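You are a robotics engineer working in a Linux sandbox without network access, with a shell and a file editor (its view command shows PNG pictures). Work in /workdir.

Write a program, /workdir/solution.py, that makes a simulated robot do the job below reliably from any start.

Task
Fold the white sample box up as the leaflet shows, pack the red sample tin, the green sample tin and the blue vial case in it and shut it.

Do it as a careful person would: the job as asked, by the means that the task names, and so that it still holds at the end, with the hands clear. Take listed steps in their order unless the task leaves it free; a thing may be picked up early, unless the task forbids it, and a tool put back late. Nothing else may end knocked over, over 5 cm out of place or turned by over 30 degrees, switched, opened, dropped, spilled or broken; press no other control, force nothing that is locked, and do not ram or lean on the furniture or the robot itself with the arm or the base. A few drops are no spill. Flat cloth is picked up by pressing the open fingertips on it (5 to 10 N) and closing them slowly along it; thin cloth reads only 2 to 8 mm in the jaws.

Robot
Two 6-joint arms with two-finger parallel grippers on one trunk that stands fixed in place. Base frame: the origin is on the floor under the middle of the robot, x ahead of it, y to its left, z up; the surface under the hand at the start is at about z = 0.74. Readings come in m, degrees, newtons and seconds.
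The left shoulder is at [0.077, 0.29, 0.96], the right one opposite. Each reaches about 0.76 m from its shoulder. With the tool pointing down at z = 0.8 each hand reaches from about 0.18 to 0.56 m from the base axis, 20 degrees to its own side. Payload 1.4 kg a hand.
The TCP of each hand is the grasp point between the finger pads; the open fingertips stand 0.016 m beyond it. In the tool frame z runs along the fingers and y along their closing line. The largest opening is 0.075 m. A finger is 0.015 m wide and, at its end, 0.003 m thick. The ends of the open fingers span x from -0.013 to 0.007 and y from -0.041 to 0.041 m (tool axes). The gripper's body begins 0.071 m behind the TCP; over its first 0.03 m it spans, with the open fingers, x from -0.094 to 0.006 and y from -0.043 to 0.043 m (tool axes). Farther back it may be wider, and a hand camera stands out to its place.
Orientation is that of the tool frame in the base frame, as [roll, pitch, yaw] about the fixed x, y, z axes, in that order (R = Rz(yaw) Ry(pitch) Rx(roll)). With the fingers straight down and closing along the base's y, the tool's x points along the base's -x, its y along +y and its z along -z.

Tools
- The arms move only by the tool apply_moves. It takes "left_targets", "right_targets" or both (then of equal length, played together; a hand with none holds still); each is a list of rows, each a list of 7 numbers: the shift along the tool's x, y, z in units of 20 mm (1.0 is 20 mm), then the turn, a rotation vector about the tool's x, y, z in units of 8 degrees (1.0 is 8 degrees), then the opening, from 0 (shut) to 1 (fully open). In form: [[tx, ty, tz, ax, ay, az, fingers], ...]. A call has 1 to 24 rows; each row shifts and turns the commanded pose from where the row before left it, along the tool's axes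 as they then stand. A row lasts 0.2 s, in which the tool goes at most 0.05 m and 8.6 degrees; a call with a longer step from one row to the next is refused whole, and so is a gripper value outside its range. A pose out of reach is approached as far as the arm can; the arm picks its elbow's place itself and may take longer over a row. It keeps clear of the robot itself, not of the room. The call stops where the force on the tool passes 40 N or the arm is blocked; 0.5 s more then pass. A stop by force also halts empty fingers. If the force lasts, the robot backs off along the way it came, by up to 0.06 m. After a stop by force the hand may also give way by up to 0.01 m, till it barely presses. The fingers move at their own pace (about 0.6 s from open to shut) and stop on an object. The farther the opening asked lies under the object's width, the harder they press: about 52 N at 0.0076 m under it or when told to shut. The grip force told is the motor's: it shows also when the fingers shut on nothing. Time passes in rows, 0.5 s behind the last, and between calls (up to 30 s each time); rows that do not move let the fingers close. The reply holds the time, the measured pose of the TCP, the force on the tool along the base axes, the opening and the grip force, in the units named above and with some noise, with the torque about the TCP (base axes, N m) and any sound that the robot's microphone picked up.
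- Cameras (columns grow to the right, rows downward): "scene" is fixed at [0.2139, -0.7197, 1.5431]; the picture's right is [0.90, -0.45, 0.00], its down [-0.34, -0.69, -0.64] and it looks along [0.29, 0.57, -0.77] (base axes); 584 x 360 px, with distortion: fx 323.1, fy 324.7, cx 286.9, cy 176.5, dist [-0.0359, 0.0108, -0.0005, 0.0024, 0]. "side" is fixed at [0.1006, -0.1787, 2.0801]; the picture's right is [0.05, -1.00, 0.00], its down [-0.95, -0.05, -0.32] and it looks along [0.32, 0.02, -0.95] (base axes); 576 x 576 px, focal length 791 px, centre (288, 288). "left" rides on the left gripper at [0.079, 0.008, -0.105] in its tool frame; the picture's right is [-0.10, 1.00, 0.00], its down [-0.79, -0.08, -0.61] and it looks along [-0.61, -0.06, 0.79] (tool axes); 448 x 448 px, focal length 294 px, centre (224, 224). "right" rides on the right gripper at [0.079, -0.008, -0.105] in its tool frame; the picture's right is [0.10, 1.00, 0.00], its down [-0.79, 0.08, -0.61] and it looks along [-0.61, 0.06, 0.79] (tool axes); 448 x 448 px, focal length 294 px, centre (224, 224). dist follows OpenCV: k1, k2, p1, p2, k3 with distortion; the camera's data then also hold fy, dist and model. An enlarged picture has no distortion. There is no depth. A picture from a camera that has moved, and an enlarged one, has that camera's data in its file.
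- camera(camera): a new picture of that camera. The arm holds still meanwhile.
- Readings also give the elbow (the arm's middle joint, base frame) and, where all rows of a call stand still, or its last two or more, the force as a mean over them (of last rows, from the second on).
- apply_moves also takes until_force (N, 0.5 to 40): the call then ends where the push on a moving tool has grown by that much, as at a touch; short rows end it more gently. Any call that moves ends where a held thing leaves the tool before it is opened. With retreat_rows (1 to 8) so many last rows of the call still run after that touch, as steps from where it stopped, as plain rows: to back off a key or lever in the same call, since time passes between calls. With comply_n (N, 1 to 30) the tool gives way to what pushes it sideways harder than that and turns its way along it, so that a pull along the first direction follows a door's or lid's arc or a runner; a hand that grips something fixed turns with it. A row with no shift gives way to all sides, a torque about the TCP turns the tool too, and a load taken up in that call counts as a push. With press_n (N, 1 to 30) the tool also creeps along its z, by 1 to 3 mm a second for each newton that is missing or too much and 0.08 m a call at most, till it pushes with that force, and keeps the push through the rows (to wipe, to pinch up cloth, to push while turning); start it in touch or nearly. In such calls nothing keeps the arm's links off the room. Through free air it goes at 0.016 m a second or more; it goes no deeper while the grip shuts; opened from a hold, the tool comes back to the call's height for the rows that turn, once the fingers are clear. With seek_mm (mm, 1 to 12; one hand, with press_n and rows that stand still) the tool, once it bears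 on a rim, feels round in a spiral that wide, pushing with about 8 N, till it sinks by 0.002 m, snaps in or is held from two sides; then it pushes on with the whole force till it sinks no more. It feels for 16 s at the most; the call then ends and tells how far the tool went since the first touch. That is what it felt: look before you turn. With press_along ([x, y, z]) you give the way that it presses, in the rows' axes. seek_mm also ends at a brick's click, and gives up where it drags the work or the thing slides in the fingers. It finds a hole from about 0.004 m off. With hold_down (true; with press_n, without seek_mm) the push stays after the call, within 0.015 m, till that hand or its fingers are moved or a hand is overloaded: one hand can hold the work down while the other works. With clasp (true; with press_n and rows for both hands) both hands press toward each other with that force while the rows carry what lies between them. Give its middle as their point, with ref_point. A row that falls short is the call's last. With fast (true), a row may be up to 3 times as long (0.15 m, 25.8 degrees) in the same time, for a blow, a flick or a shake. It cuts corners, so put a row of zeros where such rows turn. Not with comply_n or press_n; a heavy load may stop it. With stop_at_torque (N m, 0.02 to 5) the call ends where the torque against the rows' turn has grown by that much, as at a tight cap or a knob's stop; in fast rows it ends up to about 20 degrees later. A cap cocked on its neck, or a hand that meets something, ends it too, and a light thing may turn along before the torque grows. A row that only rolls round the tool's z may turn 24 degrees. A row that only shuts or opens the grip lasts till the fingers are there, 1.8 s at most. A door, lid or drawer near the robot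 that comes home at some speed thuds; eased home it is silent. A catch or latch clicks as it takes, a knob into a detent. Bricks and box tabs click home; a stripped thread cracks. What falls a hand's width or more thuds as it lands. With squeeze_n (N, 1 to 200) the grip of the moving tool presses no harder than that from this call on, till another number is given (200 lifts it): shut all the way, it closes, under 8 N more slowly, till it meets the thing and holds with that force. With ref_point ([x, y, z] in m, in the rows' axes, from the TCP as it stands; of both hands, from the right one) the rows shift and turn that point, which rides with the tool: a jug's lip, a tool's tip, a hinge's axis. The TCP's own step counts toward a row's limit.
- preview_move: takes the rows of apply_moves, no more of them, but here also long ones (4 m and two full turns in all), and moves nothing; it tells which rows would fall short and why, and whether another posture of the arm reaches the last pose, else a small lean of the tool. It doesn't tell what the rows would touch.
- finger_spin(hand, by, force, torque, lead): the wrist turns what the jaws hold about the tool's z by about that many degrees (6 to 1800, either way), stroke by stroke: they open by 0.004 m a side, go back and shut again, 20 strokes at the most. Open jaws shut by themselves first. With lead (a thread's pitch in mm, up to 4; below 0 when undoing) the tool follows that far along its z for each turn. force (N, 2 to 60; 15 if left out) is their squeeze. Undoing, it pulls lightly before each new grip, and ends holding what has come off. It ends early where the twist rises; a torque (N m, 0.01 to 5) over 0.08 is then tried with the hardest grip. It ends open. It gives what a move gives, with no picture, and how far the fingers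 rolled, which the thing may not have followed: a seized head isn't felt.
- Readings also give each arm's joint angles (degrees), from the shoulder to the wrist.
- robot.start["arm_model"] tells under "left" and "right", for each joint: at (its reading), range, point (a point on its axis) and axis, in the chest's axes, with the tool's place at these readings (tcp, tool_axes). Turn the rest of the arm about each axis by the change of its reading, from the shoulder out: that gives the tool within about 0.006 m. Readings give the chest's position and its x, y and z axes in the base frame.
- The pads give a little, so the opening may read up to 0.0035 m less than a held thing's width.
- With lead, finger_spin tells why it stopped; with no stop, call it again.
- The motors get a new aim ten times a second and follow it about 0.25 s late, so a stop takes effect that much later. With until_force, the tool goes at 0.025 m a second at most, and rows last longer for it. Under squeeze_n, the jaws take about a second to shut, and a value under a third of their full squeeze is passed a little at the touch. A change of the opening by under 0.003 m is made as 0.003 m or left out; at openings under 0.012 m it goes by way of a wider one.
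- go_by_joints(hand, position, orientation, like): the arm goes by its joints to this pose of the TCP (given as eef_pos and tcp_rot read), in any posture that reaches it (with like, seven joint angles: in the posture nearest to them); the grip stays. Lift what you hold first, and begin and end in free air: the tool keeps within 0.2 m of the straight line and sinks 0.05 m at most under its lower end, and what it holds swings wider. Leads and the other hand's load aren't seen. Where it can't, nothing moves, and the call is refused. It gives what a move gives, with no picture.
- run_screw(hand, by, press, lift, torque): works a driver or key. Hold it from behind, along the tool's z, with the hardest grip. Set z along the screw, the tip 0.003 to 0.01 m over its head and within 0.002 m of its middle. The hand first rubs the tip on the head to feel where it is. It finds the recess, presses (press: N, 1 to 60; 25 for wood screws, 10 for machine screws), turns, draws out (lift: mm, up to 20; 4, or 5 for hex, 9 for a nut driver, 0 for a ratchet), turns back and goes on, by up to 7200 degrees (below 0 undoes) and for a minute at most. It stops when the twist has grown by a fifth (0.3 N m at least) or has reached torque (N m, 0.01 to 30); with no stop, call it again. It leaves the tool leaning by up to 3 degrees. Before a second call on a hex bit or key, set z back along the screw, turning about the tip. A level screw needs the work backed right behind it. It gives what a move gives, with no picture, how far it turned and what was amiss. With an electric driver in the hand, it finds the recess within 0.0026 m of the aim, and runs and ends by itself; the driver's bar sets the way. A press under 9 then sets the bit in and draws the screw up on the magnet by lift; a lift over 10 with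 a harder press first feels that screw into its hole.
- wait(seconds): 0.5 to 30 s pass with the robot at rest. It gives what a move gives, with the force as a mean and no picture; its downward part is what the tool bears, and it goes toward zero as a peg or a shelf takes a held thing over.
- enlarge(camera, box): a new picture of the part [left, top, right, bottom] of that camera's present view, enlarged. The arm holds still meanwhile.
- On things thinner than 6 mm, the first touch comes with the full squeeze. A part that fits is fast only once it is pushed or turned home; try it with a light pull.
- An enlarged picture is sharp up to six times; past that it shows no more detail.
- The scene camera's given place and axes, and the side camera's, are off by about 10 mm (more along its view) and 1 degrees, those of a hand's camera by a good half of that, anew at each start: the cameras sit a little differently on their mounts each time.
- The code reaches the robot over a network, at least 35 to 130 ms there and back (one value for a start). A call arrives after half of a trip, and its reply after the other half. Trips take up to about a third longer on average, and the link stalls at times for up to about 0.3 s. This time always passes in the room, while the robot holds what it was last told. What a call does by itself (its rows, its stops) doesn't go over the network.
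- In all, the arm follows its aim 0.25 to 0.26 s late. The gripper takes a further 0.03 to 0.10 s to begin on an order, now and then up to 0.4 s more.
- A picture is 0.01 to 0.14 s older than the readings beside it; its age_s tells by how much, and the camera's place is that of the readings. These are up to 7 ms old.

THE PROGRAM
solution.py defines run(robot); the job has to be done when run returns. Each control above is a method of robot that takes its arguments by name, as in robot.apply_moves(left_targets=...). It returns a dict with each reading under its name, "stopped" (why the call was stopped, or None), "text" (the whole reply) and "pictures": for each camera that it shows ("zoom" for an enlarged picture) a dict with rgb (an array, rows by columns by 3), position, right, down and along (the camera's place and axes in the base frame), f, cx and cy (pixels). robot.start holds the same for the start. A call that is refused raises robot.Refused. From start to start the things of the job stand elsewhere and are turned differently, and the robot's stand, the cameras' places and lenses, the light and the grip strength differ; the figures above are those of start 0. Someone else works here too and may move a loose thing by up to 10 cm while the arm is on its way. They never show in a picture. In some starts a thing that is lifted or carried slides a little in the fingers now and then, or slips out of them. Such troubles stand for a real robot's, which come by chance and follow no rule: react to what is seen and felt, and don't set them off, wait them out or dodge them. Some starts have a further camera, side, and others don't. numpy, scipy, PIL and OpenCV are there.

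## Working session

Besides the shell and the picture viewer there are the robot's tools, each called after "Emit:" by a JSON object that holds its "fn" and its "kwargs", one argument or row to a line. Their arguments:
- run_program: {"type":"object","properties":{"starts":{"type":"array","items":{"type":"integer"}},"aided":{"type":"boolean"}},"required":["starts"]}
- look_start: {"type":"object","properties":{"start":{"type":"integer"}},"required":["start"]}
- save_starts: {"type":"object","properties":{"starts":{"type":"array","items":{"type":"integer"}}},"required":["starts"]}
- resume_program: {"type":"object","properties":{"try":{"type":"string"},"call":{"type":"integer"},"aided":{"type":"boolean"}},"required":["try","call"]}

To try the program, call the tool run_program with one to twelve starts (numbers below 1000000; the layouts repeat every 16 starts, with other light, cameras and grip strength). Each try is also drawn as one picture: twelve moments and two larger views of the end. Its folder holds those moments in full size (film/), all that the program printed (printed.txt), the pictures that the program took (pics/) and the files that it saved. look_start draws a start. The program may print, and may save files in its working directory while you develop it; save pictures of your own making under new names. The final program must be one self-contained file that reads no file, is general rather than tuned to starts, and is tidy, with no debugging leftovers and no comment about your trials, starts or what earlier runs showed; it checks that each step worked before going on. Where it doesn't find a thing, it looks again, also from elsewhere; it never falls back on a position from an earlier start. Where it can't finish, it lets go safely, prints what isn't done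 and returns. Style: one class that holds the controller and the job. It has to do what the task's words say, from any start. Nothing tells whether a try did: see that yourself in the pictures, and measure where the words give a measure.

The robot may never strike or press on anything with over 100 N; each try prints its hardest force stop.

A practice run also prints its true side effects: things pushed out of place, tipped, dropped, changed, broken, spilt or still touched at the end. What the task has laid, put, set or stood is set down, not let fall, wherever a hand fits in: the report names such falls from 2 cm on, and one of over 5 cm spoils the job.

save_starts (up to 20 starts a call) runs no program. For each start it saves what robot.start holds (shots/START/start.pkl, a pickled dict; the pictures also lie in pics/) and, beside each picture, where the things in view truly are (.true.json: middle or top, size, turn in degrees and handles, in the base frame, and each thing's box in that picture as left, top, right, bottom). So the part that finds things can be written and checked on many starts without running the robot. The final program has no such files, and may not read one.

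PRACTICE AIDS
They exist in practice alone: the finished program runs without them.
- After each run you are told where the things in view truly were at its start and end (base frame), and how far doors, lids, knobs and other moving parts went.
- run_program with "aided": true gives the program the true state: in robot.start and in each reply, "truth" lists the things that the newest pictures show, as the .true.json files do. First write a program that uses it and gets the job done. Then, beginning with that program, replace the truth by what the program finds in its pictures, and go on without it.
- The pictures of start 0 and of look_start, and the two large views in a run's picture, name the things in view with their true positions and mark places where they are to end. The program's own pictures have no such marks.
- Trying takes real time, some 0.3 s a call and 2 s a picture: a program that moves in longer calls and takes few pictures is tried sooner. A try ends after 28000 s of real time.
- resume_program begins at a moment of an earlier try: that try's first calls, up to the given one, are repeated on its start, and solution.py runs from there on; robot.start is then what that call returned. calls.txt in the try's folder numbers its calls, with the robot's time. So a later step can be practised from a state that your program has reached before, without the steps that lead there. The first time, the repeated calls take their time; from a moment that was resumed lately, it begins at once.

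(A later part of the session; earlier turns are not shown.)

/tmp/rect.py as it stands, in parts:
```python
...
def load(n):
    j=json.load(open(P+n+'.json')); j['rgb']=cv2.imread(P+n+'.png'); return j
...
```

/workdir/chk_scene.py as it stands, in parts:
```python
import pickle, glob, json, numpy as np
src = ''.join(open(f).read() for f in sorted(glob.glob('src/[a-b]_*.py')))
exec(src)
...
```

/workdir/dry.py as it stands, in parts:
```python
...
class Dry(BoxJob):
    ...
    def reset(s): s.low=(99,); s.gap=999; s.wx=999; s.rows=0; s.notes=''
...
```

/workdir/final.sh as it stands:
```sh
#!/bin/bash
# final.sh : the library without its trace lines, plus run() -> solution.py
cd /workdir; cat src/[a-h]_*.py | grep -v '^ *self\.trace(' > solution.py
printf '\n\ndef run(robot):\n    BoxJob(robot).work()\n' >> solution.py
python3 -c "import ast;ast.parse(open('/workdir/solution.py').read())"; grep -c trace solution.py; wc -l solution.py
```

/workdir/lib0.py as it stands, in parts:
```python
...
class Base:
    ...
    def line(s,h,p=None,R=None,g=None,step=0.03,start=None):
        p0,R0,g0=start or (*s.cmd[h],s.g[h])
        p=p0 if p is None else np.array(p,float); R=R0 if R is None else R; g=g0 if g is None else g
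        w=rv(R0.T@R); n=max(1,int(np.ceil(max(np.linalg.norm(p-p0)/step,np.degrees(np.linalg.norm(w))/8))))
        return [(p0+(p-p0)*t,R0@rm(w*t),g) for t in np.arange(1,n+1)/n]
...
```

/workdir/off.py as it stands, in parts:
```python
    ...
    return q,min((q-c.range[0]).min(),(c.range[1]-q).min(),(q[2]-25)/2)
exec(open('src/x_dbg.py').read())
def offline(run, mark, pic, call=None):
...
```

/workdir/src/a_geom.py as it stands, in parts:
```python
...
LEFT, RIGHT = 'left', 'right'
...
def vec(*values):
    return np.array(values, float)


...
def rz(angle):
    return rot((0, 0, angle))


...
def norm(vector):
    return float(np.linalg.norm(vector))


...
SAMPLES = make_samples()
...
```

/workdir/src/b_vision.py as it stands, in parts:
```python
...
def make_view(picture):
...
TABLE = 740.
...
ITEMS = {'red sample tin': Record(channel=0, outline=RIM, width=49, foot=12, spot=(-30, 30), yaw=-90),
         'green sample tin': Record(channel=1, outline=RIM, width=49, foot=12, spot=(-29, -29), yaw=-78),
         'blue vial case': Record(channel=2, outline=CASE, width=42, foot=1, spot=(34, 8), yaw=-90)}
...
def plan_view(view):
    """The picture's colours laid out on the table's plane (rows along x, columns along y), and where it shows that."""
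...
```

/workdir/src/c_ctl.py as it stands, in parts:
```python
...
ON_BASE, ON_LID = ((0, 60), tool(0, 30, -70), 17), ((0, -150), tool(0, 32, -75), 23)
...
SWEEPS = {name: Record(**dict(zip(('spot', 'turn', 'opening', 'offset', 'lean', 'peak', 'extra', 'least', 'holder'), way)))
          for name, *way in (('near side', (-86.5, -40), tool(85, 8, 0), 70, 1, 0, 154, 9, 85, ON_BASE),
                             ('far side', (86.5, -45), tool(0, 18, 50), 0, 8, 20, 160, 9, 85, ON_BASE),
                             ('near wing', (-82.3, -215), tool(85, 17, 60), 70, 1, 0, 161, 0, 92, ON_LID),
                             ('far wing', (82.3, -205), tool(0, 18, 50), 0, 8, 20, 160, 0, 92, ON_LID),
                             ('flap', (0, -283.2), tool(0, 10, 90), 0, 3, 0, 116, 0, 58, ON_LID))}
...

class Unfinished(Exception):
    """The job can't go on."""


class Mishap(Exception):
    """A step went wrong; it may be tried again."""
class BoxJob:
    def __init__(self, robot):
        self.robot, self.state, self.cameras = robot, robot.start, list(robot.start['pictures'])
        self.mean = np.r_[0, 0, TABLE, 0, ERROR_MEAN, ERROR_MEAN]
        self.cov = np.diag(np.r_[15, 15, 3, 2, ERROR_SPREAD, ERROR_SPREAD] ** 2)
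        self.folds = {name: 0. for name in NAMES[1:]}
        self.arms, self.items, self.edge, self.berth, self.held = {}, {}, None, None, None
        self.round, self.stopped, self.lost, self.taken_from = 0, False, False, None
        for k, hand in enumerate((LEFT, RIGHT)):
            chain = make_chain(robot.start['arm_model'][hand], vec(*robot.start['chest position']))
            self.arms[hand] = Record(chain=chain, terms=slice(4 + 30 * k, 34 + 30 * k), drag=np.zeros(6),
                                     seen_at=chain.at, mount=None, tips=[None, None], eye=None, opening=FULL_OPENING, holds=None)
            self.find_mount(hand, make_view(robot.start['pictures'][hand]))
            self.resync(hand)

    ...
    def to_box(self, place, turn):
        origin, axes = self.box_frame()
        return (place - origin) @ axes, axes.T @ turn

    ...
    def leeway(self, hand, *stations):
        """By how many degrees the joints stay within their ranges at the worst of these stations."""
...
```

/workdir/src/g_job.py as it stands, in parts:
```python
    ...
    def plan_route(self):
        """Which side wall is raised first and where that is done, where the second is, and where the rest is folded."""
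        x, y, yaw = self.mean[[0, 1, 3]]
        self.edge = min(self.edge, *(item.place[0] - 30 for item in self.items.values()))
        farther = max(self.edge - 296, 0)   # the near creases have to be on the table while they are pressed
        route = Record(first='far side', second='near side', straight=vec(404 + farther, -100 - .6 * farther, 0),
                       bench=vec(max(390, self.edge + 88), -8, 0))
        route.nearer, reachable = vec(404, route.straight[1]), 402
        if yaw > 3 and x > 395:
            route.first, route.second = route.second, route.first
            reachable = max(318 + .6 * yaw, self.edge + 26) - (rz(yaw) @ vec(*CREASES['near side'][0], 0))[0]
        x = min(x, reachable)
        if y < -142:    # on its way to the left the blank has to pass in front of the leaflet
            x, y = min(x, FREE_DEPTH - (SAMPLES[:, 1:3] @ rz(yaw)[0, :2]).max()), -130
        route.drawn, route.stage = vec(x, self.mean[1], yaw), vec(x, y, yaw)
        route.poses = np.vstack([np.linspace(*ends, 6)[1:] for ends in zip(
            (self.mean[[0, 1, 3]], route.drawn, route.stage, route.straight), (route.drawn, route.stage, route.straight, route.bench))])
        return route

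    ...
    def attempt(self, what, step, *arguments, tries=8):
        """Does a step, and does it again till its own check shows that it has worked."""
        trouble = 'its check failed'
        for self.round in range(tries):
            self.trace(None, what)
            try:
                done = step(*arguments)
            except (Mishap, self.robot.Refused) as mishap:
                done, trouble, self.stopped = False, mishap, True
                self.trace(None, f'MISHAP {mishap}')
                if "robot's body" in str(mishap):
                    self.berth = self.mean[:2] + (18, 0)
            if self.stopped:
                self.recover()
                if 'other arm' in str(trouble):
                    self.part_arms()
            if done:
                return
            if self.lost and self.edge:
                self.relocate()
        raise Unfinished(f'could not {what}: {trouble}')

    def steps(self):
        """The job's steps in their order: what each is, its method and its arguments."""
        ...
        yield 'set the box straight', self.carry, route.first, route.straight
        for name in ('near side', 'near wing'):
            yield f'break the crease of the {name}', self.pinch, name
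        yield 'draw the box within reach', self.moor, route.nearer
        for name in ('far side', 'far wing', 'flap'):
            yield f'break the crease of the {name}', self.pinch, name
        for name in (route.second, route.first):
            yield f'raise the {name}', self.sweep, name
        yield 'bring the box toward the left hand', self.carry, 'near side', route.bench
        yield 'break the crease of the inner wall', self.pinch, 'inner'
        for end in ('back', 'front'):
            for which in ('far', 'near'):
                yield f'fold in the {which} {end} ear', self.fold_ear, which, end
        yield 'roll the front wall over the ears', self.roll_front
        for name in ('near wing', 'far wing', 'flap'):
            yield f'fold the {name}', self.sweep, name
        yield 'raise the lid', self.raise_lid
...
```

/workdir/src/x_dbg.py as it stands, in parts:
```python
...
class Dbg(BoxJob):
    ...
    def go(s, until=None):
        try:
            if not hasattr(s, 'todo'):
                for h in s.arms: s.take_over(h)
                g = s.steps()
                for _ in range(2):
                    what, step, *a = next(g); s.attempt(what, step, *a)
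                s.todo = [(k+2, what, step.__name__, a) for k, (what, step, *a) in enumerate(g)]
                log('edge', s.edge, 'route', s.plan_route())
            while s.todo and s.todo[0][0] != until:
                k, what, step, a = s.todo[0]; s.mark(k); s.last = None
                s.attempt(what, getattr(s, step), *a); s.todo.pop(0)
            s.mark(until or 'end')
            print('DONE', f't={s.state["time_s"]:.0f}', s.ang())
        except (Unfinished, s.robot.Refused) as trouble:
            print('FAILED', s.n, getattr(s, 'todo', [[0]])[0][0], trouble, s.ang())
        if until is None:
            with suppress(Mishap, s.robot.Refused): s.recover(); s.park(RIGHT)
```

Emit:
{"fn": "run_program", "kwargs": {
  "starts": [50,84,7,10],
  "aided": true
}}

```text
start 50: the program ran to its end; ended at 939 s after 439 calls; force stops 1, the hardest at 40 N; side effects: none; picture: runs/088_start50/film.png
truly, at the start (base frame, m): white sample box middle [0.46, -0.203, 0.741], turned -164.0 degrees; red sample tin middle [0.646, 0.112, 0.75], turned 94.0 degrees; white sample box inside top [0.461, -0.204, 0.743], turned -164.0 degrees; green sample tin middle [0.484, 0.089, 0.75], turned -5.0 degrees; blue vial case middle [0.637, -0.03, 0.75], turned 124.0 degrees; white sample box right side middle [0.353, -0.233, 0.741], turned to 0.0 degrees (shut 90.0, open 0.0); white sample box right front ear middle [0.324, -0.13, 0.741], turned to -0.0 degrees (shut 90.0, open 0.0); white sample box right back ear middle [0.382, -0.335, 0.741], turned to 0.0 degrees (shut 90.0, open 0.0); white sample box front wall middle [0.431, -0.1, 0.741], turned to -0.0 degrees (shut 90.0, open 0.0); white sample box wall top middle [0.423,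 -0.074, 0.741], turned to -0.0 degrees (shut 90.0, open 0.0); white sample box inner wall middle [0.416, -0.047, 0.741], turned to 0.0 degrees (shut 90.0, open 0.0); white sample box back wall middle [0.489, -0.305, 0.741], turned to -0.0 degrees (shut 90.0, open 0.0); white sample box right lid wing middle [0.421, -0.433, 0.741], turned to 0.0 degrees (shut 90.0, open 0.0); white sample box left side middle [0.567, -0.172, 0.741], turned to 0.0 degrees (shut 90.0, open 0.0); white sample box left front ear middle [0.537, -0.069, 0.741], turned to -0.0 degrees (shut 90.0, open 0.0); white sample box lid middle [0.517, -0.402, 0.741], turned to 0.0 degrees (shut 90.0, open 0.0)
truly, at the end (base frame, m): white sample box middle [0.405, -0.022, 0.741], turned 179.0 degrees; red sample tin middle [0.374, 0.015, 0.753], turned 3.0 degrees; white sample box inside top [0.405, -0.023, 0.743], turned 179.0 degrees; green sample tin middle [0.374, -0.043, 0.753], turned -87.0 degrees; blue vial case middle [0.436, -0.011, 0.753], turned 90.0 degrees; white sample box wall top middle [0.406, 0.057, 0.791], turned to 89.3 degrees (shut 90.0, open 0.0); white sample box lid flap middle [0.406, 0.049, 0.775], turned to 88.5 degrees (shut 90.0, open 0.0); white sample box front wall middle [0.406, 0.06, 0.766], turned to 89.4 degrees (shut 90.0, open 0.0); white sample box inner wall middle [0.406, 0.053, 0.766], turned to 89.9 degrees (shut 90.0, open 0.0); white sample box left front ear middle [0.463, 0.056, 0.766], turned to 89.6 degrees (shut 90.0, open 0.0); white sample box right front ear middle [0.349, 0.058, 0.766], turned to 89.6 degrees (shut 90.0, open 0.0); white sample box lid middle [0.405, -0.029, 0.793], turned to 90.8 degrees (shut 90.0, open 0.0); white sample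 box left lid wing middle [0.485, -0.026, 0.774], turned to 96.4 degrees (shut 90.0, open 0.0); white sample box right lid wing middle [0.325, -0.024, 0.774], turned to 97.0 degrees (shut 90.0, open 0.0); white sample box left side middle [0.492, -0.023, 0.766], turned to 90.2 degrees (shut 90.0, open 0.0); white sample box right side middle [0.319, -0.02, 0.766], turned to 90.2 degrees (shut 90.0, open 0.0)
truly, parts that move: white sample box right side turns from 90 (shut) to 0 (open) degrees: 0 at the start, 0 to 160.1 on the way, 90.2 at the end; white sample box right front ear turns from 90 (shut) to 0 (open) degrees: -0 at the start, -75.9 to 153.7 on the way, 89.6 at the end; white sample box right back ear turns from 90 (shut) to 0 (open) degrees: 0 at the start, -75.9 to 160 on the way, 90 at the end; white sample box front wall turns from 90 (shut) to 0 (open) degrees: -0 at the start, -1 to 90.7 on the way, 89.4 at the end; white sample box wall top turns from 90 (shut) to 0 (open) degrees: -0 at the start, -0.7 to 90.2 on the way, 89.3 at the end; white sample box inner wall turns from 90 (shut) to 0 (open) degrees: 0 at the start, -0.1 to 137.8 on the way, 89.9 at the end; white sample box back wall turns from 90 (shut) to 0 (open) degrees: -0 at the start, -1.2 to 90.6 on the way, 87.3 at the end; white sample box right lid wing turns from 90 (shut) to 0 (open) degrees: 0 at the start, 0 to 166.8 on the way, 97 at the end
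  29 draw the blank near MISHAP a move was cut short (stopped in row 11 (right hand): the force on the tool passed its limit at 40 N (the readings are from after the stop); th
  35 again: draw the blank near
DONE t=930 back=87 fw=96 flap=88 lid=91 nw=97 | d [ -7. -14.6 -3.1 -1.8] t0

start 84: the program ran to its end; ended at 898 s after 416 calls; force stops 0; side effects: none; picture: runs/088_start84/film.png
truly, at the start (base frame, m): white sample box middle [0.446, -0.243, 0.741], turned -157.0 degrees; red sample tin middle [0.398, 0.11, 0.75], turned -48.0 degrees; white sample box inside top [0.446, -0.244, 0.743], turned -157.0 degrees; green sample tin middle [0.448, 0.02, 0.75], turned 75.0 degrees; blue vial case middle [0.649, 0.095, 0.75], turned 64.0 degrees; white sample box right side middle [0.343, -0.286, 0.741], turned to 0.0 degrees (shut 90.0, open 0.0); white sample box right front ear middle [0.301, -0.187, 0.741], turned to -0.0 degrees (shut 90.0, open 0.0); white sample box front wall middle [0.404, -0.145, 0.741], turned to -0.0 degrees (shut 90.0, open 0.0); white sample box wall top middle [0.393, -0.119, 0.741], turned to -0.0 degrees (shut 90.0, open 0.0); white sample box inner wall middle [0.382, -0.094, 0.741], turned to 0.0 degrees (shut 90.0, open 0.0); white sample box right back ear middle [0.385, -0.383, 0.741], turned to 0.0 degrees (shut 90.0, open 0.0); white sample box back wall middle [0.487, -0.34, 0.741], turned to -0.0 degrees (shut 90.0, open 0.0); white sample box left side middle [0.548, -0.199, 0.741], turned to 0.0 degrees (shut 90.0, open 0.0); white sample box left front ear middle [0.506, -0.1, 0.741], turned to -0.0 degrees (shut 90.0, open 0.0); white sample box left back ear middle [0.589, -0.296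, 0.741], turned to 0.0 degrees (shut 90.0, open 0.0); white sample box right lid wing middle [0.435, -0.476, 0.741], turned to 0.0 degrees (shut 90.0, open 0.0)
truly, at the end (base frame, m): white sample box middle [0.391, -0.016, 0.741], turned 179.0 degrees; red sample tin middle [0.359, 0.014, 0.753], turned -134.0 degrees; white sample box inside top [0.391, -0.018, 0.743], turned 179.0 degrees; green sample tin middle [0.361, -0.042, 0.753], turned 0.0 degrees; blue vial case middle [0.421, -0.004, 0.753], turned -90.0 degrees; white sample box wall top middle [0.392, 0.063, 0.791], turned to 88.8 degrees (shut 90.0, open 0.0); white sample box lid flap middle [0.392, 0.054, 0.773], turned to 87.8 degrees (shut 90.0, open 0.0); white sample box front wall middle [0.392, 0.066, 0.766], turned to 89.4 degrees (shut 90.0, open 0.0); white sample box inner wall middle [0.392, 0.059, 0.767], turned to 90.4 degrees (shut 90.0, open 0.0); white sample box right front ear middle [0.335, 0.063, 0.766], turned to 89.6 degrees (shut 90.0, open 0.0); white sample box left front ear middle [0.449, 0.062, 0.766], turned to 89.6 degrees (shut 90.0, open 0.0); white sample box lid middle [0.391, -0.023, 0.792], turned to 91.7 degrees (shut 90.0, open 0.0); white sample box right lid wing middle [0.311, -0.019, 0.773], turned to 95.8 degrees (shut 90.0, open 0.0); white sample box left lid wing middle [0.472, -0.02, 0.773], turned to 95.0 degrees (shut 90.0, open 0.0); white sample box right side middle [0.305, -0.015, 0.766], turned to 90.4 degrees (shut 90.0, open 0.0); white sample box left side middle [0.478, -0.017, 0.766], turned to 90.3 degrees (shut 90.0, open 0.0)
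truly, parts that move: white sample box right side turns from 90 (shut) to 0 (open) degrees: 0 at the start, 0 to 159.5 on the way, 90.4 at the end; white sample box right front ear turns from 90 (shut) to 0 (open) degrees: -0 at the start, -73.7 to 154.5 on the way, 89.6 at the end; white sample box front wall turns from 90 (shut) to 0 (open) degrees: -0 at the start, -0.9 to 90.7 on the way, 89.4 at the end; white sample box wall top turns from 90 (shut) to 0 (open) degrees: -0 at the start, -0.8 to 89.4 on the way, 88.8 at the end; white sample box inner wall turns from 90 (shut) to 0 (open) degrees: 0 at the start, 0 to 137.9 on the way, 90.4 at the end; white sample box right back ear turns from 90 (shut) to 0 (open) degrees: 0 at the start, -73.7 to 159.8 on the way, 89.6 at the end; white sample box back wall turns from 90 (shut) to 0 (open) degrees: -0 at the start, -1.2 to 90.6 on the way, 87.4 at the end; white sample box left side turns from 90 (shut) to 0 (open) degrees: 0 at the start, 0 to 160.3 on the way, 90.3 at the end
  55 raise the near side MISHAP a move was cut short (right hand out of reach, approached as far as the arm can: row 16 (row 16: the arm would meet the robot's body; short by 
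  61 again: raise the near side
DONE t=889 back=87 fw=95 flap=88 lid=92 nw=96 | d [-0.1 -5.8 -1.6 -1.1] t0

start 7: the program ran to its end; ended at 844 s after 394 calls; force stops 1, the hardest at 40 N; side effects: none; picture: runs/088_start7/film.png
truly, at the start (base frame, m): white sample box middle [0.459, -0.033, 0.741], turned -174.0 degrees; red sample tin middle [0.415, 0.246, 0.75], turned 111.0 degrees; white sample box inside top [0.459, -0.035, 0.743], turned -174.0 degrees; green sample tin middle [0.63, 0.142, 0.75], turned 32.0 degrees; blue vial case middle [0.657, 0.014, 0.75], turned -66.0 degrees; white sample box inner wall middle [0.443, 0.128, 0.741], turned to 0.0 degrees (shut 90.0, open 0.0); white sample box right front ear middle [0.338, 0.063, 0.741], turned to -0.0 degrees (shut 90.0, open 0.0); white sample box wall top middle [0.446, 0.1, 0.741], turned to -0.0 degrees (shut 90.0, open 0.0); white sample box front wall middle [0.449, 0.073, 0.741], turned to -0.0 degrees (shut 90.0, open 0.0); white sample box right lid wing middle [0.379, -0.253, 0.741], turned to 0.0 degrees (shut 90.0, open 0.0); white sample box right side middle [0.348, -0.044, 0.741], turned to 0.0 degrees (shut 90.0, open 0.0); white sample box left front ear middle [0.559, 0.085, 0.741], turned to -0.0 degrees (shut 90.0, open 0.0); white sample box lid flap middle [0.489, -0.335, 0.741], turned to 0.0 degrees (shut 90.0, open 0.0); white sample box lid middle [0.48, -0.239, 0.741], turned to 0.0 degrees (shut 90.0, open 0.0); white sample box right back ear middle [0.359, -0.149, 0.741], turned to 0.0 degrees (shut 90.0, open 0.0); white sample box left side middle [0.57, -0.022, 0.741], turned to 0.0 degrees (shut 90.0, open 0.0)
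truly, at the end (base frame, m): white sample box middle [0.404, -0.002, 0.741], turned -180.0 degrees; red sample tin middle [0.37, 0.028, 0.753], turned 20.0 degrees; white sample box inside top [0.404, -0.003, 0.743], turned -180.0 degrees; green sample tin middle [0.375, -0.027, 0.753], turned -47.0 degrees; blue vial case middle [0.435, 0.011, 0.753], turned -90.0 degrees; white sample box wall top middle [0.403, 0.077, 0.791], turned to 88.9 degrees (shut 90.0, open 0.0); white sample box lid flap middle [0.403, 0.069, 0.775], turned to 88.4 degrees (shut 90.0, open 0.0); white sample box front wall middle [0.403, 0.08, 0.766], turned to 89.4 degrees (shut 90.0, open 0.0); white sample box inner wall middle [0.403, 0.073, 0.766], turned to 90.3 degrees (shut 90.0, open 0.0); white sample box right front ear middle [0.346, 0.076, 0.766], turned to 89.6 degrees (shut 90.0, open 0.0); white sample box left front ear middle [0.46, 0.077, 0.766], turned to 89.6 degrees (shut 90.0, open 0.0); white sample box lid middle [0.404, -0.009, 0.793], turned to 91.0 degrees (shut 90.0, open 0.0); white sample box right lid wing middle [0.323, -0.006, 0.774], turned to 94.0 degrees (shut 90.0, open 0.0); white sample box left lid wing middle [0.483, -0.005, 0.774], turned to 97.7 degrees (shut 90.0, open 0.0); white sample box right side middle [0.317, -0.002, 0.766], turned to 90.4 degrees (shut 90.0, open 0.0); white sample box left side middle [0.49, -0.001, 0.766], turned to 90.1 degrees (shut 90.0, open 0.0)
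truly, parts that move: white sample box inner wall turns from 90 (shut) to 0 (open) degrees: 0 at the start, 0 to 138.6 on the way, 90.3 at the end; white sample box right front ear turns from 90 (shut) to 0 (open) degrees: -0 at the start, -73.4 to 153.6 on the way, 89.6 at the end; white sample box wall top turns from 90 (shut) to 0 (open) degrees: -0 at the start, -0.9 to 89.9 on the way, 88.9 at the end; white sample box front wall turns from 90 (shut) to 0 (open) degrees: -0 at the start, -0.7 to 90.7 on the way, 89.4 at the end; white sample box right lid wing turns from 90 (shut) to 0 (open) degrees: 0 at the start, 0 to 162.3 on the way, 94 at the end; white sample box right side turns from 90 (shut) to 0 (open) degrees: 0 at the start, 0 to 159.4 on the way, 90.4 at the end; white sample box left front ear turns from 90 (shut) to 0 (open) degrees: -0 at the start, -75.3 to 150.7 on the way, 89.6 at the end; white sample box lid flap turns from 90 (shut) to 0 (open) degrees: 0 at the start, 0 to 122.1 on the way, 88.4 at the end
  20 draw the blank near MISHAP a move was cut short (stopped in row 5 (right hand): the force on the tool passed its limit at 40 N (the readings are from after the stop); the
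  26 again: draw the blank near
DONE t=835 back=87 fw=98 flap=88 lid=91 nw=94 | d [ 2.7 9.4 -3.  1.3] t0

start 10: the program ran to its end; ended at 947 s after 465 calls; force stops 1, the hardest at 40 N; side effects: none; picture: runs/088_start10/film.png
truly, at the start (base frame, m): white sample box middle [0.48, -0.111, 0.741], turned 177.0 degrees; red sample tin middle [0.591, 0.116, 0.75], turned 165.0 degrees; white sample box inside top [0.48, -0.113, 0.743], turned 177.0 degrees; green sample tin middle [0.348, 0.104, 0.75], turned -113.0 degrees; blue vial case middle [0.47, 0.178, 0.75], turned -85.0 degrees; white sample box right side middle [0.369, -0.105, 0.741], turned to 0.0 degrees (shut 90.0, open 0.0); white sample box right back ear middle [0.364, -0.211, 0.741], turned to 0.0 degrees (shut 90.0, open 0.0); white sample box right front ear middle [0.375, 0.002, 0.741], turned to -0.0 degrees (shut 90.0, open 0.0); white sample box back wall middle [0.474, -0.217, 0.741], turned to -0.0 degrees (shut 90.0, open 0.0); white sample box right lid wing middle [0.368, -0.316, 0.741], turned to 0.0 degrees (shut 90.0, open 0.0); white sample box front wall middle [0.485, -0.005, 0.741], turned to -0.0 degrees (shut 90.0, open 0.0); white sample box wall top middle [0.487, 0.023, 0.741], turned to -0.0 degrees (shut 90.0, open 0.0); white sample box inner wall middle [0.488, 0.05, 0.741], turned to 0.0 degrees (shut 90.0, open 0.0); white sample box lid middle [0.469, -0.318, 0.741], turned to 0.0 degrees (shut 90.0, open 0.0); white sample box left side middle [0.591, -0.117, 0.741], turned to 0.0 degrees (shut 90.0, open 0.0); white sample box left back ear middle [0.585, -0.223, 0.741], turned to 0.0 degrees (shut 90.0, open 0.0)
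truly, at the end (base frame, m): white sample box middle [0.392, -0.034, 0.741], turned 180.0 degrees; red sample tin middle [0.36, -0.006, 0.753], turned 78.0 degrees; white sample box inside top [0.392, -0.036, 0.743], turned 180.0 degrees; green sample tin middle [0.363, -0.06, 0.753], turned 170.0 degrees; blue vial case middle [0.425, -0.027, 0.753], turned -88.0 degrees; white sample box wall top middle [0.392, 0.044, 0.791], turned to 87.5 degrees (shut 90.0, open 0.0); white sample box lid flap middle [0.392, 0.036, 0.771], turned to 87.2 degrees (shut 90.0, open 0.0); white sample box front wall middle [0.392, 0.048, 0.766], turned to 89.4 degrees (shut 90.0, open 0.0); white sample box inner wall middle [0.392, 0.04, 0.767], turned to 91.7 degrees (shut 90.0, open 0.0); white sample box right front ear middle [0.335, 0.044, 0.766], turned to 89.6 degrees (shut 90.0, open 0.0); white sample box left front ear middle [0.45, 0.044, 0.766], turned to 89.6 degrees (shut 90.0, open 0.0); white sample box lid middle [0.392, -0.041, 0.791], turned to 92.4 degrees (shut 90.0, open 0.0); white sample box right lid wing middle [0.312, -0.038, 0.772], turned to 95.2 degrees (shut 90.0, open 0.0); white sample box left lid wing middle [0.471, -0.039, 0.772], turned to 100.1 degrees (shut 90.0, open 0.0); white sample box right side middle [0.306, -0.034, 0.766], turned to 90.4 degrees (shut 90.0, open 0.0); white sample box left side middle [0.478, -0.035, 0.766], turned to 90.4 degrees (shut 90.0, open 0.0)
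truly, parts that move: white sample box right side turns from 90 (shut) to 0 (open) degrees: 0 at the start, 0 to 159.8 on the way, 90.4 at the end; white sample box right back ear turns from 90 (shut) to 0 (open) degrees: 0 at the start, -74.7 to 160.6 on the way, 89.5 at the end; white sample box right front ear turns from 90 (shut) to 0 (open) degrees: -0 at the start, -74.8 to 155.1 on the way, 89.6 at the end; white sample box back wall turns from 90 (shut) to 0 (open) degrees: -0 at the start, -2.3 to 90.6 on the way, 87.4 at the end; white sample box right lid wing turns from 90 (shut) to 0 (open) degrees: 0 at the start, 0 to 164.2 on the way, 95.2 at the end; white sample box front wall turns from 90 (shut) to 0 (open) degrees: -0 at the start, -0.9 to 90.7 on the way, 89.4 at the end; white sample box wall top turns from 90 (shut) to 0 (open) degrees: -0 at the start, -0.9 to 88.9 on the way, 87.5 at the end; white sample box inner wall turns from 90 (shut) to 0 (open) degrees: 0 at the start, -0.1 to 134.8 on the way, 91.7 at the end
  26 move the blue vial case out of the way MISHAP a move was cut short (stopped in row 4 (left hand): the held thing left the tool; the commanded pose is now the measured one)
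  42 again: move the blue vial case out of the way
  58 draw the blank near MISHAP a move was cut short (stopped in row 5 (right hand): the force on the tool passed its limit at 40 N (the readings are from after the stop); the
  64 again: draw the blank near
  302 again: fold the near wing
  331 again: fold the far wing
DONE t=938 back=87 fw=100 flap=87 inner=92 lid=92 nw=95 top=88 | d [ -8.5 -15.4 -3.2 -2.9] t0
```

```bash
cd /workdir && cat > plan16.py <<'EOF'
import pickle, glob, numpy as np
exec(''.join(open(f).read() for f in sorted(glob.glob('src/[a-b]_*.py'))))
BENCH_X, BENCH_Y = np.arange(150, 900, 2.5), np.arange(-620, 560, 2.5)
tiles = []
for k in range(16):
    st = pickle.load(open(f'shots/{k}/start.pkl', 'rb'))
    c, shown = plan_view(make_view(st['pictures']['side']))
    im = np.ascontiguousarray(np.clip(c, 0, 255).astype(np.uint8)[::-1, ::-1, ::-1])
    px = lambda x, y: (int((BENCH_Y[-1] - y) / 2.5), int((BENCH_X[-1] - x) / 2.5))
    cv2.line(im, px(592, 560), px(592, -620), (0, 0, 255), 1); cv2.line(im, px(150, 290), px(900, 290), (255, 0, 0), 1)
    cv2.putText(im, str(k), (5, 20), 0, .7, (0, 255, 255), 2)
    tiles.append(im)
cv2.imwrite('plan16.png', np.vstack([np.hstack(tiles[i:i + 4]) for i in range(0, 16, 4)]))
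EOF
python3 plan16.py; head -30 dry.py
```

```text
"dry run of the whole job with perfect kinematics: least joint margin, wrist distance and wrist x for each step"
exec(open('/workdir/off.py').read())
EDGE={0:312,2:312,7:312,8:312,1:262,3:262,4:262,5:262,11:262,14:262}
class Dry(BoxJob):
    def __init__(s,n):
        st=pickle.load(open(f'shots/{n}/start.pkl','rb')); BoxJob.__init__(s,Record(start=st,Refused=KeyError)); s.n=n; s.T={}
        for f in glob.glob(f'shots/{n}/pics/*.true.json'):
            j=json.load(open(f)); j=j if isinstance(j,list) else j.get('things',j)
            for t in j: s.T.setdefault(t['name'],t)
        s.true={k:Record(place=vec(*s.T[k]['centre'][:2],0)*1000,yaw=s.T[k]['yaw'],misfit=0) for k in ITEMS}; s.edge=EDGE.get(n%16,212); s.reset()
    def find_mount(s,h,v): BoxJob.find_mount(s,h,v); s.arms[h].eye=s.arms[h].mount.eye
    def reset(s): s.low=(99,); s.gap=999; s.wx=999; s.rows=0; s.notes=''
    def call(s,c,**k):
        s.rows+=len(k.get('left_targets',k.get('right_targets',[])))+3+k.get('seconds',0)*5
        return {'stopped':None,'text':'click click'}
    def read_joints(s,h): return getattr(s.arms[h],'q',s.arms[h].chain.at)
    def read_pose(s,h): return forward(s.arms[h].chain,s.read_joints(h))[:2]
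    def width(s,h): return ITEMS[s.held].width if s.held and h==LEFT else 46
    def has(s,n): return True
    def grip(s,h): return 20
    def trace(s,h,t):
        if str(t).startswith('bite') and ' 54 0' not in t: s.notes+=' '+t
    def fixed_views(s): return []
    def command_for(s,arm,place,turn,load):
        s.at=(place.round(),arm.q.round()); r=BoxJob.command_for(s,arm,place,turn,load); q=arm.q; c=arm.chain
        m=np.r_[np.minimum(q-c.range[0],c.range[1]-q),(q[2]-25)/2]; h='L' if arm is s.arms[LEFT] else 'R'
        if m.min()<s.low[0]: s.low=(m.min(),h+str(m.argmin()),place.round())
        W=[forward(a.chain,a.q)[3][4] for a in s.arms.values()]; s.gap=min(s.gap,norm(W[0]-W[1])); s.wx=min(s.wx,forward(c,q)[3][4][0])
        return r
    def look(s,h,loose=None,guesses=({},),wide=False):
```

View /workdir/plan16.png

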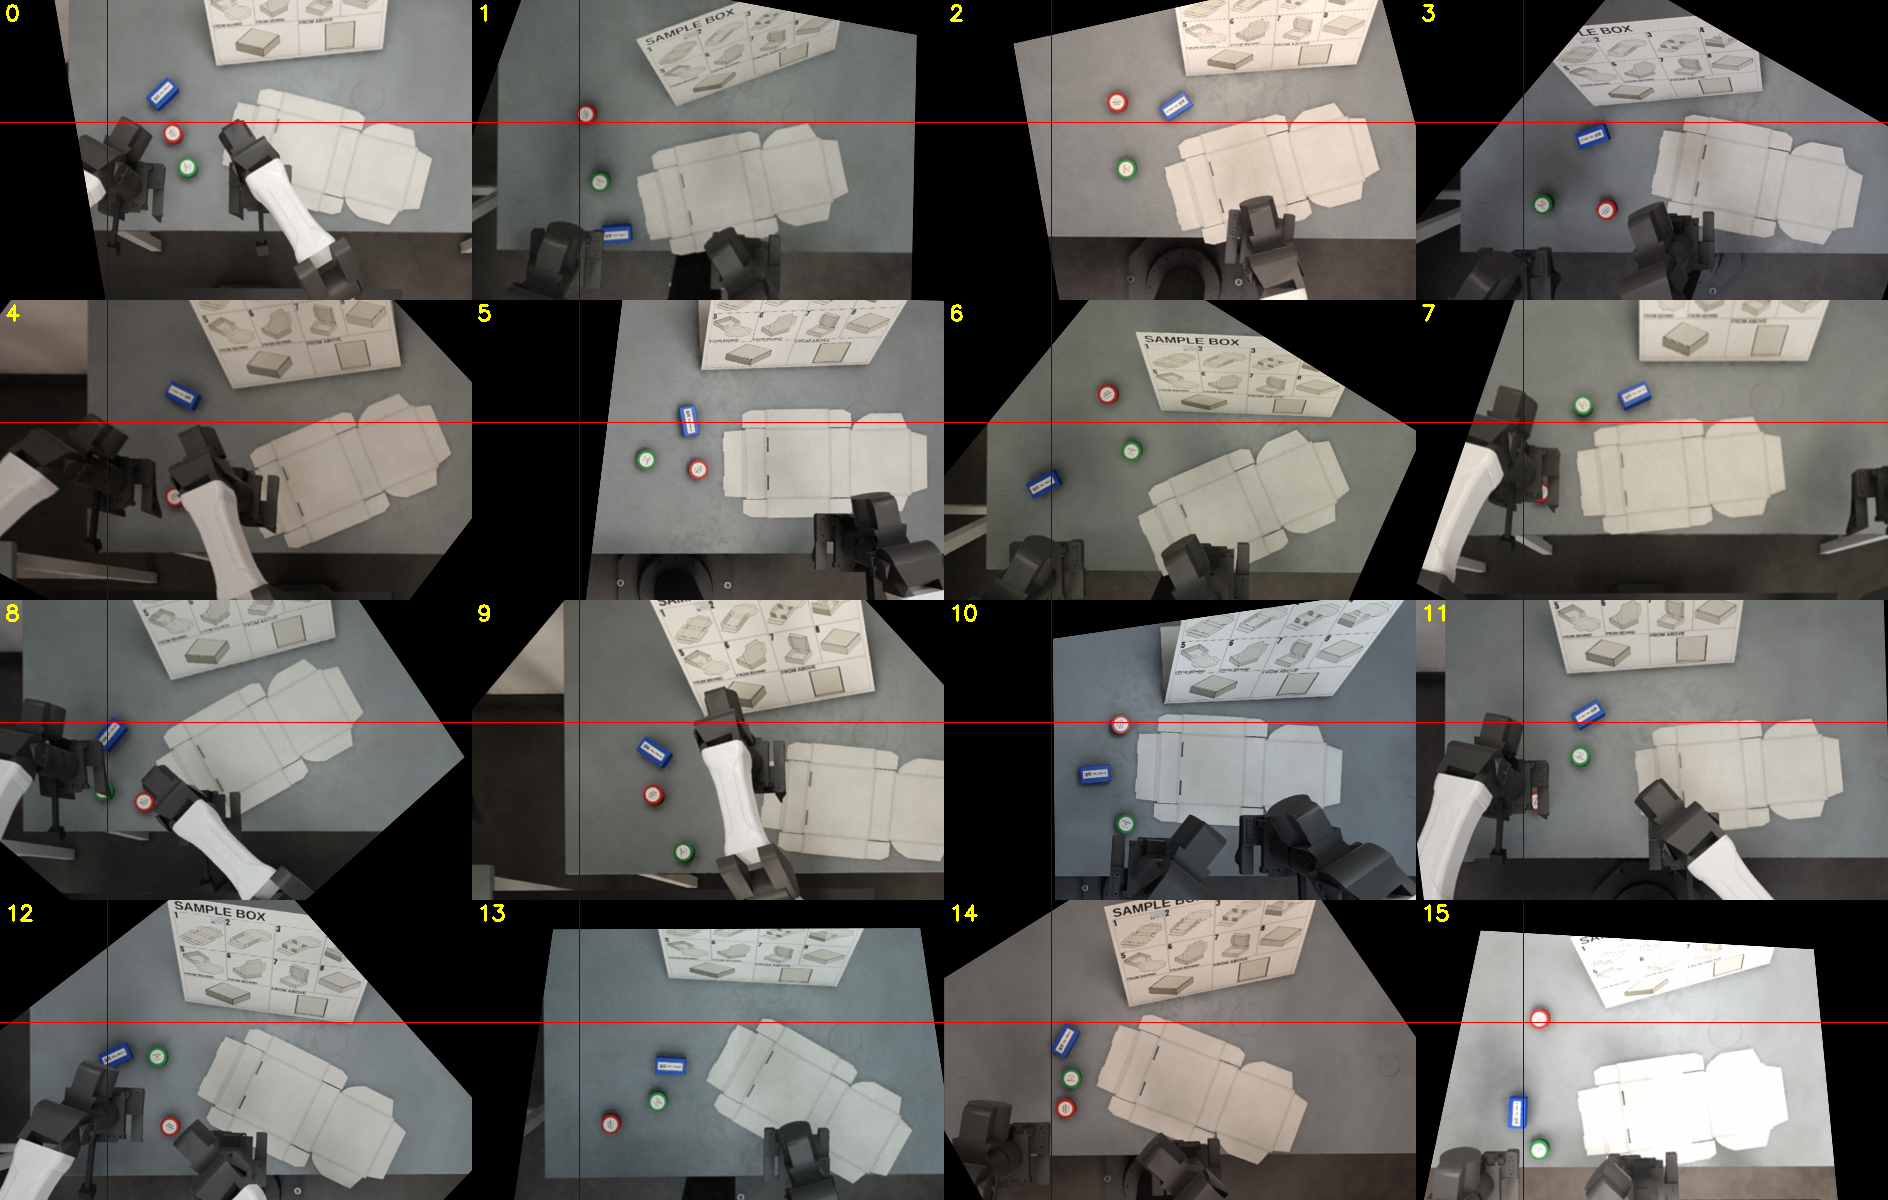

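```bash
cd /workdir && sed -n '30,200p' dry.py; cat off.py | head -20
```

```text
    def look(s,h,loose=None,guesses=({},),wide=False):
        s.folds.update(guesses[0])
        for k in loose or {}:
            if 'ear' in k and s.folds[k]>60: s.folds[k]=max(s.folds[k],90)
        return Record(good=True,view=None)
    def see_items(s):
        for k in ITEMS: s.items.setdefault(k,s.true[k])
        return dict(s.items)
    def set_down(s,place,turn):
        n=s.held; r=BoxJob.set_down(s,place,turn); s.items[n].yaw=np.degrees(np.arctan2(-turn[1,0],-turn[0,0]))+s.mean[3]; s.notes+=f' put {s.items[n].place[:2].round()}'; return r
    def draw_near(s,n,p):
        a=s.items[n].place[:2]; t=s.touch_for(n)[1]; BoxJob.draw_near(s,n,p); s.notes+=f' draw {a}->{s.items[n].place[:2].round()} lean {np.degrees(np.arccos(-t[2,2])):.0f}'
    def survey(s):
        b=s.T['white sample box']; pose=(b['centre'][0]*1000,b['centre'][1]*1000,b['yaw']%360-180)
        s.fixed_views=lambda:[None]; globals()['find_blank']=lambda v:(1,pose); globals()['find_table_edge']=lambda v,p:p[0]-s.edge
        return BoxJob.survey(s)
find_item=lambda *a:None
for n in map(int,sys.argv[2:]):
    s=Dry(n); tot=0; print('== layout',n,LAY[n][:2]*1000,np.degrees(LAY[n][2]).round(),'edge',s.edge)
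    for what,step,*a in s.steps():
        s.reset()
        try: ok=step(*a); ok=ok or step(*a)
        except Mishap as m: ok=f'{m} {s.at} {s.mean[:4]}'
        tot+=s.rows*.2
        if what.startswith(('slide','draw')): s.notes+=f' {a[0].round()}'
        if s.rows and (ok is not True and ok is not np.True_ or s.low[0]<float(sys.argv[1]) or s.gap<105 or s.wx<215 or 'bite' in s.notes): print(f'  {what[:34]:34s} {ok} low {s.low[0]:.0f} {s.low[1:]} gap {s.gap:.0f} wx {s.wx:.0f} {s.rows*.2:.0f}s{s.notes}'.replace('array',''))
    print('  total',round(tot))
import os,sys,glob,pickle,json
os.chdir('/workdir')
exec(''.join(open(_f).read() for _f in sorted(glob.glob('src/[a-h]_*.py'))))
np.set_printoptions(precision=1,suppress=True,linewidth=200)
def loadpic(f):
    f=f.rsplit('.',1)[0]; j=json.load(open(f+'.json')); j['rgb']=cv2.imread(f+'.png')[...,::-1]; return j
LAY=np.load('layouts.npy')
def tile(ims,cols,w,out='v/a.png'):
    ims=[cv2.resize(i,(w,int(i.shape[0]*w/i.shape[1])),interpolation=cv2.INTER_AREA) for i in ims]; h=max(i.shape[0] for i in ims)
    M=np.zeros((h*((len(ims)+cols-1)//cols),w*cols,3),np.uint8)
    for k,i in enumerate(ims): M[k//cols*h:k//cols*h+i.shape[0],k%cols*w:k%cols*w+w]=i
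    cv2.imwrite(out,M)
ST=pickle.load(open('shots/1/start.pkl','rb'))
CH={h:make_chain(ST['arm_model'][h],vec(*ST['chest position'])) for h in (LEFT,RIGHT)}
def reach(h,box,p,T,q=None):
    "joint angles and the least margin to a limit (deg); box=(x,y,yaw)"
    B=rz(box[2]); P=vec(box[0],box[1],740)+B@p; T=B@T; c=CH[h]
    q,m=inverse(c,P-T@TIP,T,c.at if q is None else q,30)
    if m>1 or q[2]<2: return q,-99
    return q,min((q-c.range[0]).min(),(c.range[1]-q).min(),(q[2]-25)/2)
```

```bash
cd /workdir && cat > dry2.py <<'EOF'
src = open('/workdir/dry.py').read(); exec(src[:src.index('for n in map(int')])
if sys.argv[1] == 'stats':
    for n in range(16):
        s = Dry(n); b = s.T['white sample box']; e = {10: 312}.get(n, s.edge)
        print(n, e, round(b['centre'][0]*1000 - e), round(b['centre'][1]*1000), round(b['yaw'] % 360 - 180), [tuple((t.place[:2] - (e, 0)).round().astype(int)) for t in s.true.values()])
    sys.exit()
for seed in range(int(sys.argv[1]), int(sys.argv[2])):
    r = np.random.default_rng(seed); s = Dry(seed % 16); e = r.choice([212, 262, 312]); s.edge = e
    pose = vec(min(e + r.uniform(135, 240), 530), r.uniform(-350, -20), r.uniform(-30, 30))
    s.T['white sample box'] = dict(centre=pose[:2] / 1000, yaw=pose[2] + 180); spots = []
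    pts = pose[:2] + SAMPLES[:, 1:3] @ rz(pose[2])[:2, :2].T; hull = cv2.convexHull(pts.astype(np.float32))
    while len(spots) < 3:
        p = vec(min(e + r.uniform(45, 400), 665), r.uniform(-40, 300))
        if cv2.pointPolygonTest(hull, tuple(map(float, p)), True) < -40 and all(norm(p - o) > 72 for o in spots): spots.append(p)
    s.true = {k: Record(place=vec(*p, 0), yaw=r.uniform(-180, 180), misfit=0) for k, p in zip(ITEMS, spots)}
    out = []
    for what, step, *a in s.steps():
        s.reset()
        try: ok = step(*a); ok = ok or step(*a) or step(*a)
        except Mishap as m: ok = f'{m} {s.at} {s.mean[:4]}'
        if s.rows and (ok is not True and ok is not np.True_ or s.low[0] < -1 or s.gap < 100 or s.wx < 205): out.append(f'  {what[:34]} {ok} low {s.low[0]:.0f} {s.low[1:]} gap {s.gap:.0f} wx {s.wx:.0f}{s.notes}'.replace('array', ''))
        if what == 'bring the box toward the left hand' and seed % 8: break
    print(seed, e, pose.round(), *[p.round() for p in spots], *(['\n' + '\n'.join(out)] if out else ['ok']), flush=True)
EOF
python3 dry2.py stats | sed 's/np.int64//g'; (timeout 500 python3 dry2.py 0 30 > d0.txt 2>&1 &) ; timeout 500 python3 dry2.py 30 60 > d1.txt 2>&1; sleep 5; cat d0.txt d1.txt | grep -c ok; cat d0.txt d1.txt | grep -v ' ok$' | cut -c1-210 | head -70
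```

```text
0 312 203 -199 -14 [((242), (121)), ((158), (84)), ((342), (147))]
1 262 151 -60 12 [((347), (261)), ((180), (226)), ((51), (186))]
2 312 148 -203 16 [((334), (112)), ((172), (89)), ((325), (-30))]
3 262 196 -235 -11 [((115), (67)), ((128), (223)), ((295), (104))]
4 262 184 -243 23 [((136), (110)), ((186), (20)), ((387), (95))]
5 262 230 -259 1 [((215), (-9)), ((239), (120)), ((335), (14))]
6 212 141 -139 24 [((442), (135)), ((304), (75)), ((220), (291))]
7 312 147 -33 6 [((103), (246)), ((318), (142)), ((345), (14))]
8 312 195 -41 29 [((72), (182)), ((101), (282)), ((239), (266))]
9 212 177 -340 -6 [((192), (111)), ((52), (38)), ((297), (110))]
10 312 168 -111 -3 [((279), (116)), ((36), (104)), ((158), (178))]
11 262 206 -182 5 [((143), (253)), ((255), (145)), ((361), (126))]
12 212 195 -133 -27 [((128), (133)), ((300), (163)), ((302), (268))]
13 212 221 -218 -30 [((143), (218)), ((197), (101)), ((285), (69))]
14 262 187 -41 -21 [((123), (234)), ((196), (220)), ((288), (235))]
15 212 141 -45 8 [((376), (240)), ((55), (242)), ((146), (295))]
56
8 312 [ 530. -245.   17.] [665.  93.] [512.  87.] [395. 123.] 
  draw the blank near True low -3 ('R6', ([  0., -20.,  85.])) gap 567 wx 393
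14 212 [ 385. -118.   22.] [485. 146.] [399. 132.] [338. 181.] 
  raise the far side True low -6 ('R6', ([162., -45.,  85.])) gap 244 wx 361
42 212 [393. -67.  12.] [290. 292.] [527. 227.] [389. 275.] 
  raise the far side a pose is out of reach (([162., -45.,  85.]), ([18., 62., 41., 65., 79.,  8.])) [393.1 -66.7 740.   11.8] low 1 ('R6', ([109., -45., 102.])) gap 284 wx 343
```

```bash
cd /workdir && cat > t2.py <<'EOF'
src = open('/workdir/dry.py').read(); exec(src[:src.index('for n in map(int')])
s = Dry(1); s.mean[:4] = 400, -100, 740, 0
for x, y, yaw in [(404,-100,0),(404,-114,0),(402,-41,-21),(402,-111,-3),(353,-139,24),(353,-45,8),(402,-130,-30),(402,-130,1),(402,-130,-6),(393,-67,12),(385,-118,22),(402,-30,0),(402,-30,-10),(395,-130,30),(370,-130,30),(380,-80,12)]:
    print((x,y,yaw), round(s.leeway(RIGHT, s.to_box(vec(x, y, TABLE) + rz(yaw) @ vec(162, -45, 85), rz(yaw) @ SWEEPS['far side'].turn)),1),
      round(s.leeway(LEFT, s.to_box(vec(x, y, TABLE) + rz(yaw) @ vec(0, 60, 85), rz(yaw) @ ON_BASE[1])),1))
EOF
python3 t2.py
```

```text
(404, -100, 0) 7.0 32.6
(404, -114, 0) 8.0 31.3
(402, -41, -21) 21.1 26.4
(402, -111, -3) 11.2 30.5
(353, -139, 24) 12.0 39.5
(353, -45, 8) 12.8 40.0
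(402, -130, -30) 28.6 7.9
(402, -130, 1) 8.9 30.4
(402, -130, -6) 14.2 27.0
(393, -67, 12) -165.6 40.0
(385, -118, 22) -56.3 39.8
(402, -30, 0) -4.7 38.2
(402, -30, -10) 11.5 33.4
(395, -130, 30) -490.5 39.0
(370, -130, 30) -1.7 39.1
(380, -80, 12) 3.0 40.0
```

```bash
cd /workdir && python3 - <<'EOF'
def sub(f, a, b):
    s = open(f).read(); assert s.count(a) == 1, (f, a, s.count(a)); open(f, 'w').write(s.replace(a, b))
sub('src/g_job.py', """        route.drawn, route.stage = vec(x, self.mean[1], yaw), vec(x, y, yaw)
""", """        beyond, turn = rz(yaw) @ vec(162, -45, 85), rz(yaw) @ SWEEPS['far side'].turn     # where the far side's sweep sets out
        while route.first == 'far side' and x > 330 and self.leeway(RIGHT, self.to_box(beyond + (x, y, TABLE), turn)) < 5:
            x, y = x - 5, y - 5 * (y > -130)
        route.drawn, route.stage = vec(x, min(y, self.mean[1]), yaw), vec(x, y, yaw)
""")
sub('src/c_ctl.py', '''class Unfinished(Exception):
    """The job can't go on."""


''', '')
sub('src/g_job.py', "raise Unfinished(f'could not", "raise RuntimeError(f'could not")
sub('src/x_dbg.py', "except (Unfinished, s.robot.Refused) as trouble", "except (RuntimeError, s.robot.Refused) as trouble")
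EOF
(timeout 560 python3 dry2.py 100 160 > d0.txt 2>&1 &) ; (python3 dry2.py 42 43; python3 dry2.py 14 15; timeout 540 python3 dry2.py 200 260) > d1.txt 2>&1; sleep 8; cat d0.txt d1.txt | grep -c ok; cat d0.txt d1.txt | grep -v ' ok$' | cut -c1-210 | head -70
```

```text
120
124 312 [530. -30.  15.] [590. 279.] [593. 199.] [423. 298.] 
  draw the blank near True low -3 ('R6', ([-50., -35.,  83.])) gap 364 wx 343
132 312 [ 530. -104.   23.] [654. 167.] [548. 280.] [665.  59.] 
  draw the blank near True low -3 ('R6', ([-30., -30.,  83.])) gap 435 wx 343
```

```bash
cd /workdir && ./final.sh; python3 -m pyflakes solution.py 2>&1 | head; awk 'length>120' solution.py | wc -l; awk 'length>130' solution.py | wc -l; awk '{ if (length>m) m=length } END {print m}' solution.py; grep -n -i "truth\|debug\|open(\|pickle\|start [0-9]\|trial\|run0" solution.py; python3 - <<'EOF'
import ast, re, collections
s = open('/workdir/solution.py').read(); t = ast.parse(s)
words = collections.Counter(re.findall(r'\w+', s))
for n in ast.walk(t):
    if isinstance(n, ast.FunctionDef):
        if words[n.name] < 2 and n.name not in ('run', '__init__'): print('unused def', n.name)
        st = {x.id for x in ast.walk(n) if isinstance(x, ast.Name) and isinstance(x.ctx, ast.Store)} | {a.arg for a in n.args.args}
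        ld = {x.id for x in ast.walk(n) if isinstance(x, ast.Name) and isinstance(x.ctx, ast.Load)}
        if st - ld - {'_', 'self'}: print('unused in', n.name, st - ld - {'_'})
for n in t.body:
    if isinstance(n, ast.Assign):
        for x in ast.walk(n.targets[0]):
            if isinstance(x, ast.Name) and words[x.id] < 2: print('unused const', x.id)
print([n.name for n in ast.walk(t) if isinstance(n, ast.FunctionDef) and not ast.get_docstring(n)])
EOF
```

```text
1
1679 solution.py
python3.13: No module named pyflakes
70
18
137
834:                trial = fit_edges(view, partial(model, {**self.folds, **guess}), (*reaches, 5, 3, 3), np.r_[x, np.zeros(len(loose))])
835:                merit = trial.score - 3 * (guess is not guesses[0]) - .5 * sum(support(trial, name)[1] for name in guess)
837:                    fit, best = trial, merit
['vec', 'rx', 'ry', 'rz', 'sin', 'cos', 'norm', 'make_chain', 'mirrored', 'winding', 'inside', 'make_view', 'sample', 'hidden', 'flat', 'run', 'outline', '__init__', 'call', 'read_pose', 'width', 'grip', 'read_joints', 'likeness', 'box_frame', 'to_box', 'to_base', 'see_items', 'in_box', 'has', 'fixed_views', 'misfit', 'model', 'station', 'station', 'spot', 'station', 'station', 'station', 'station', 'jaws', 'stop', 'corner', 'merit', 'clear']
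```

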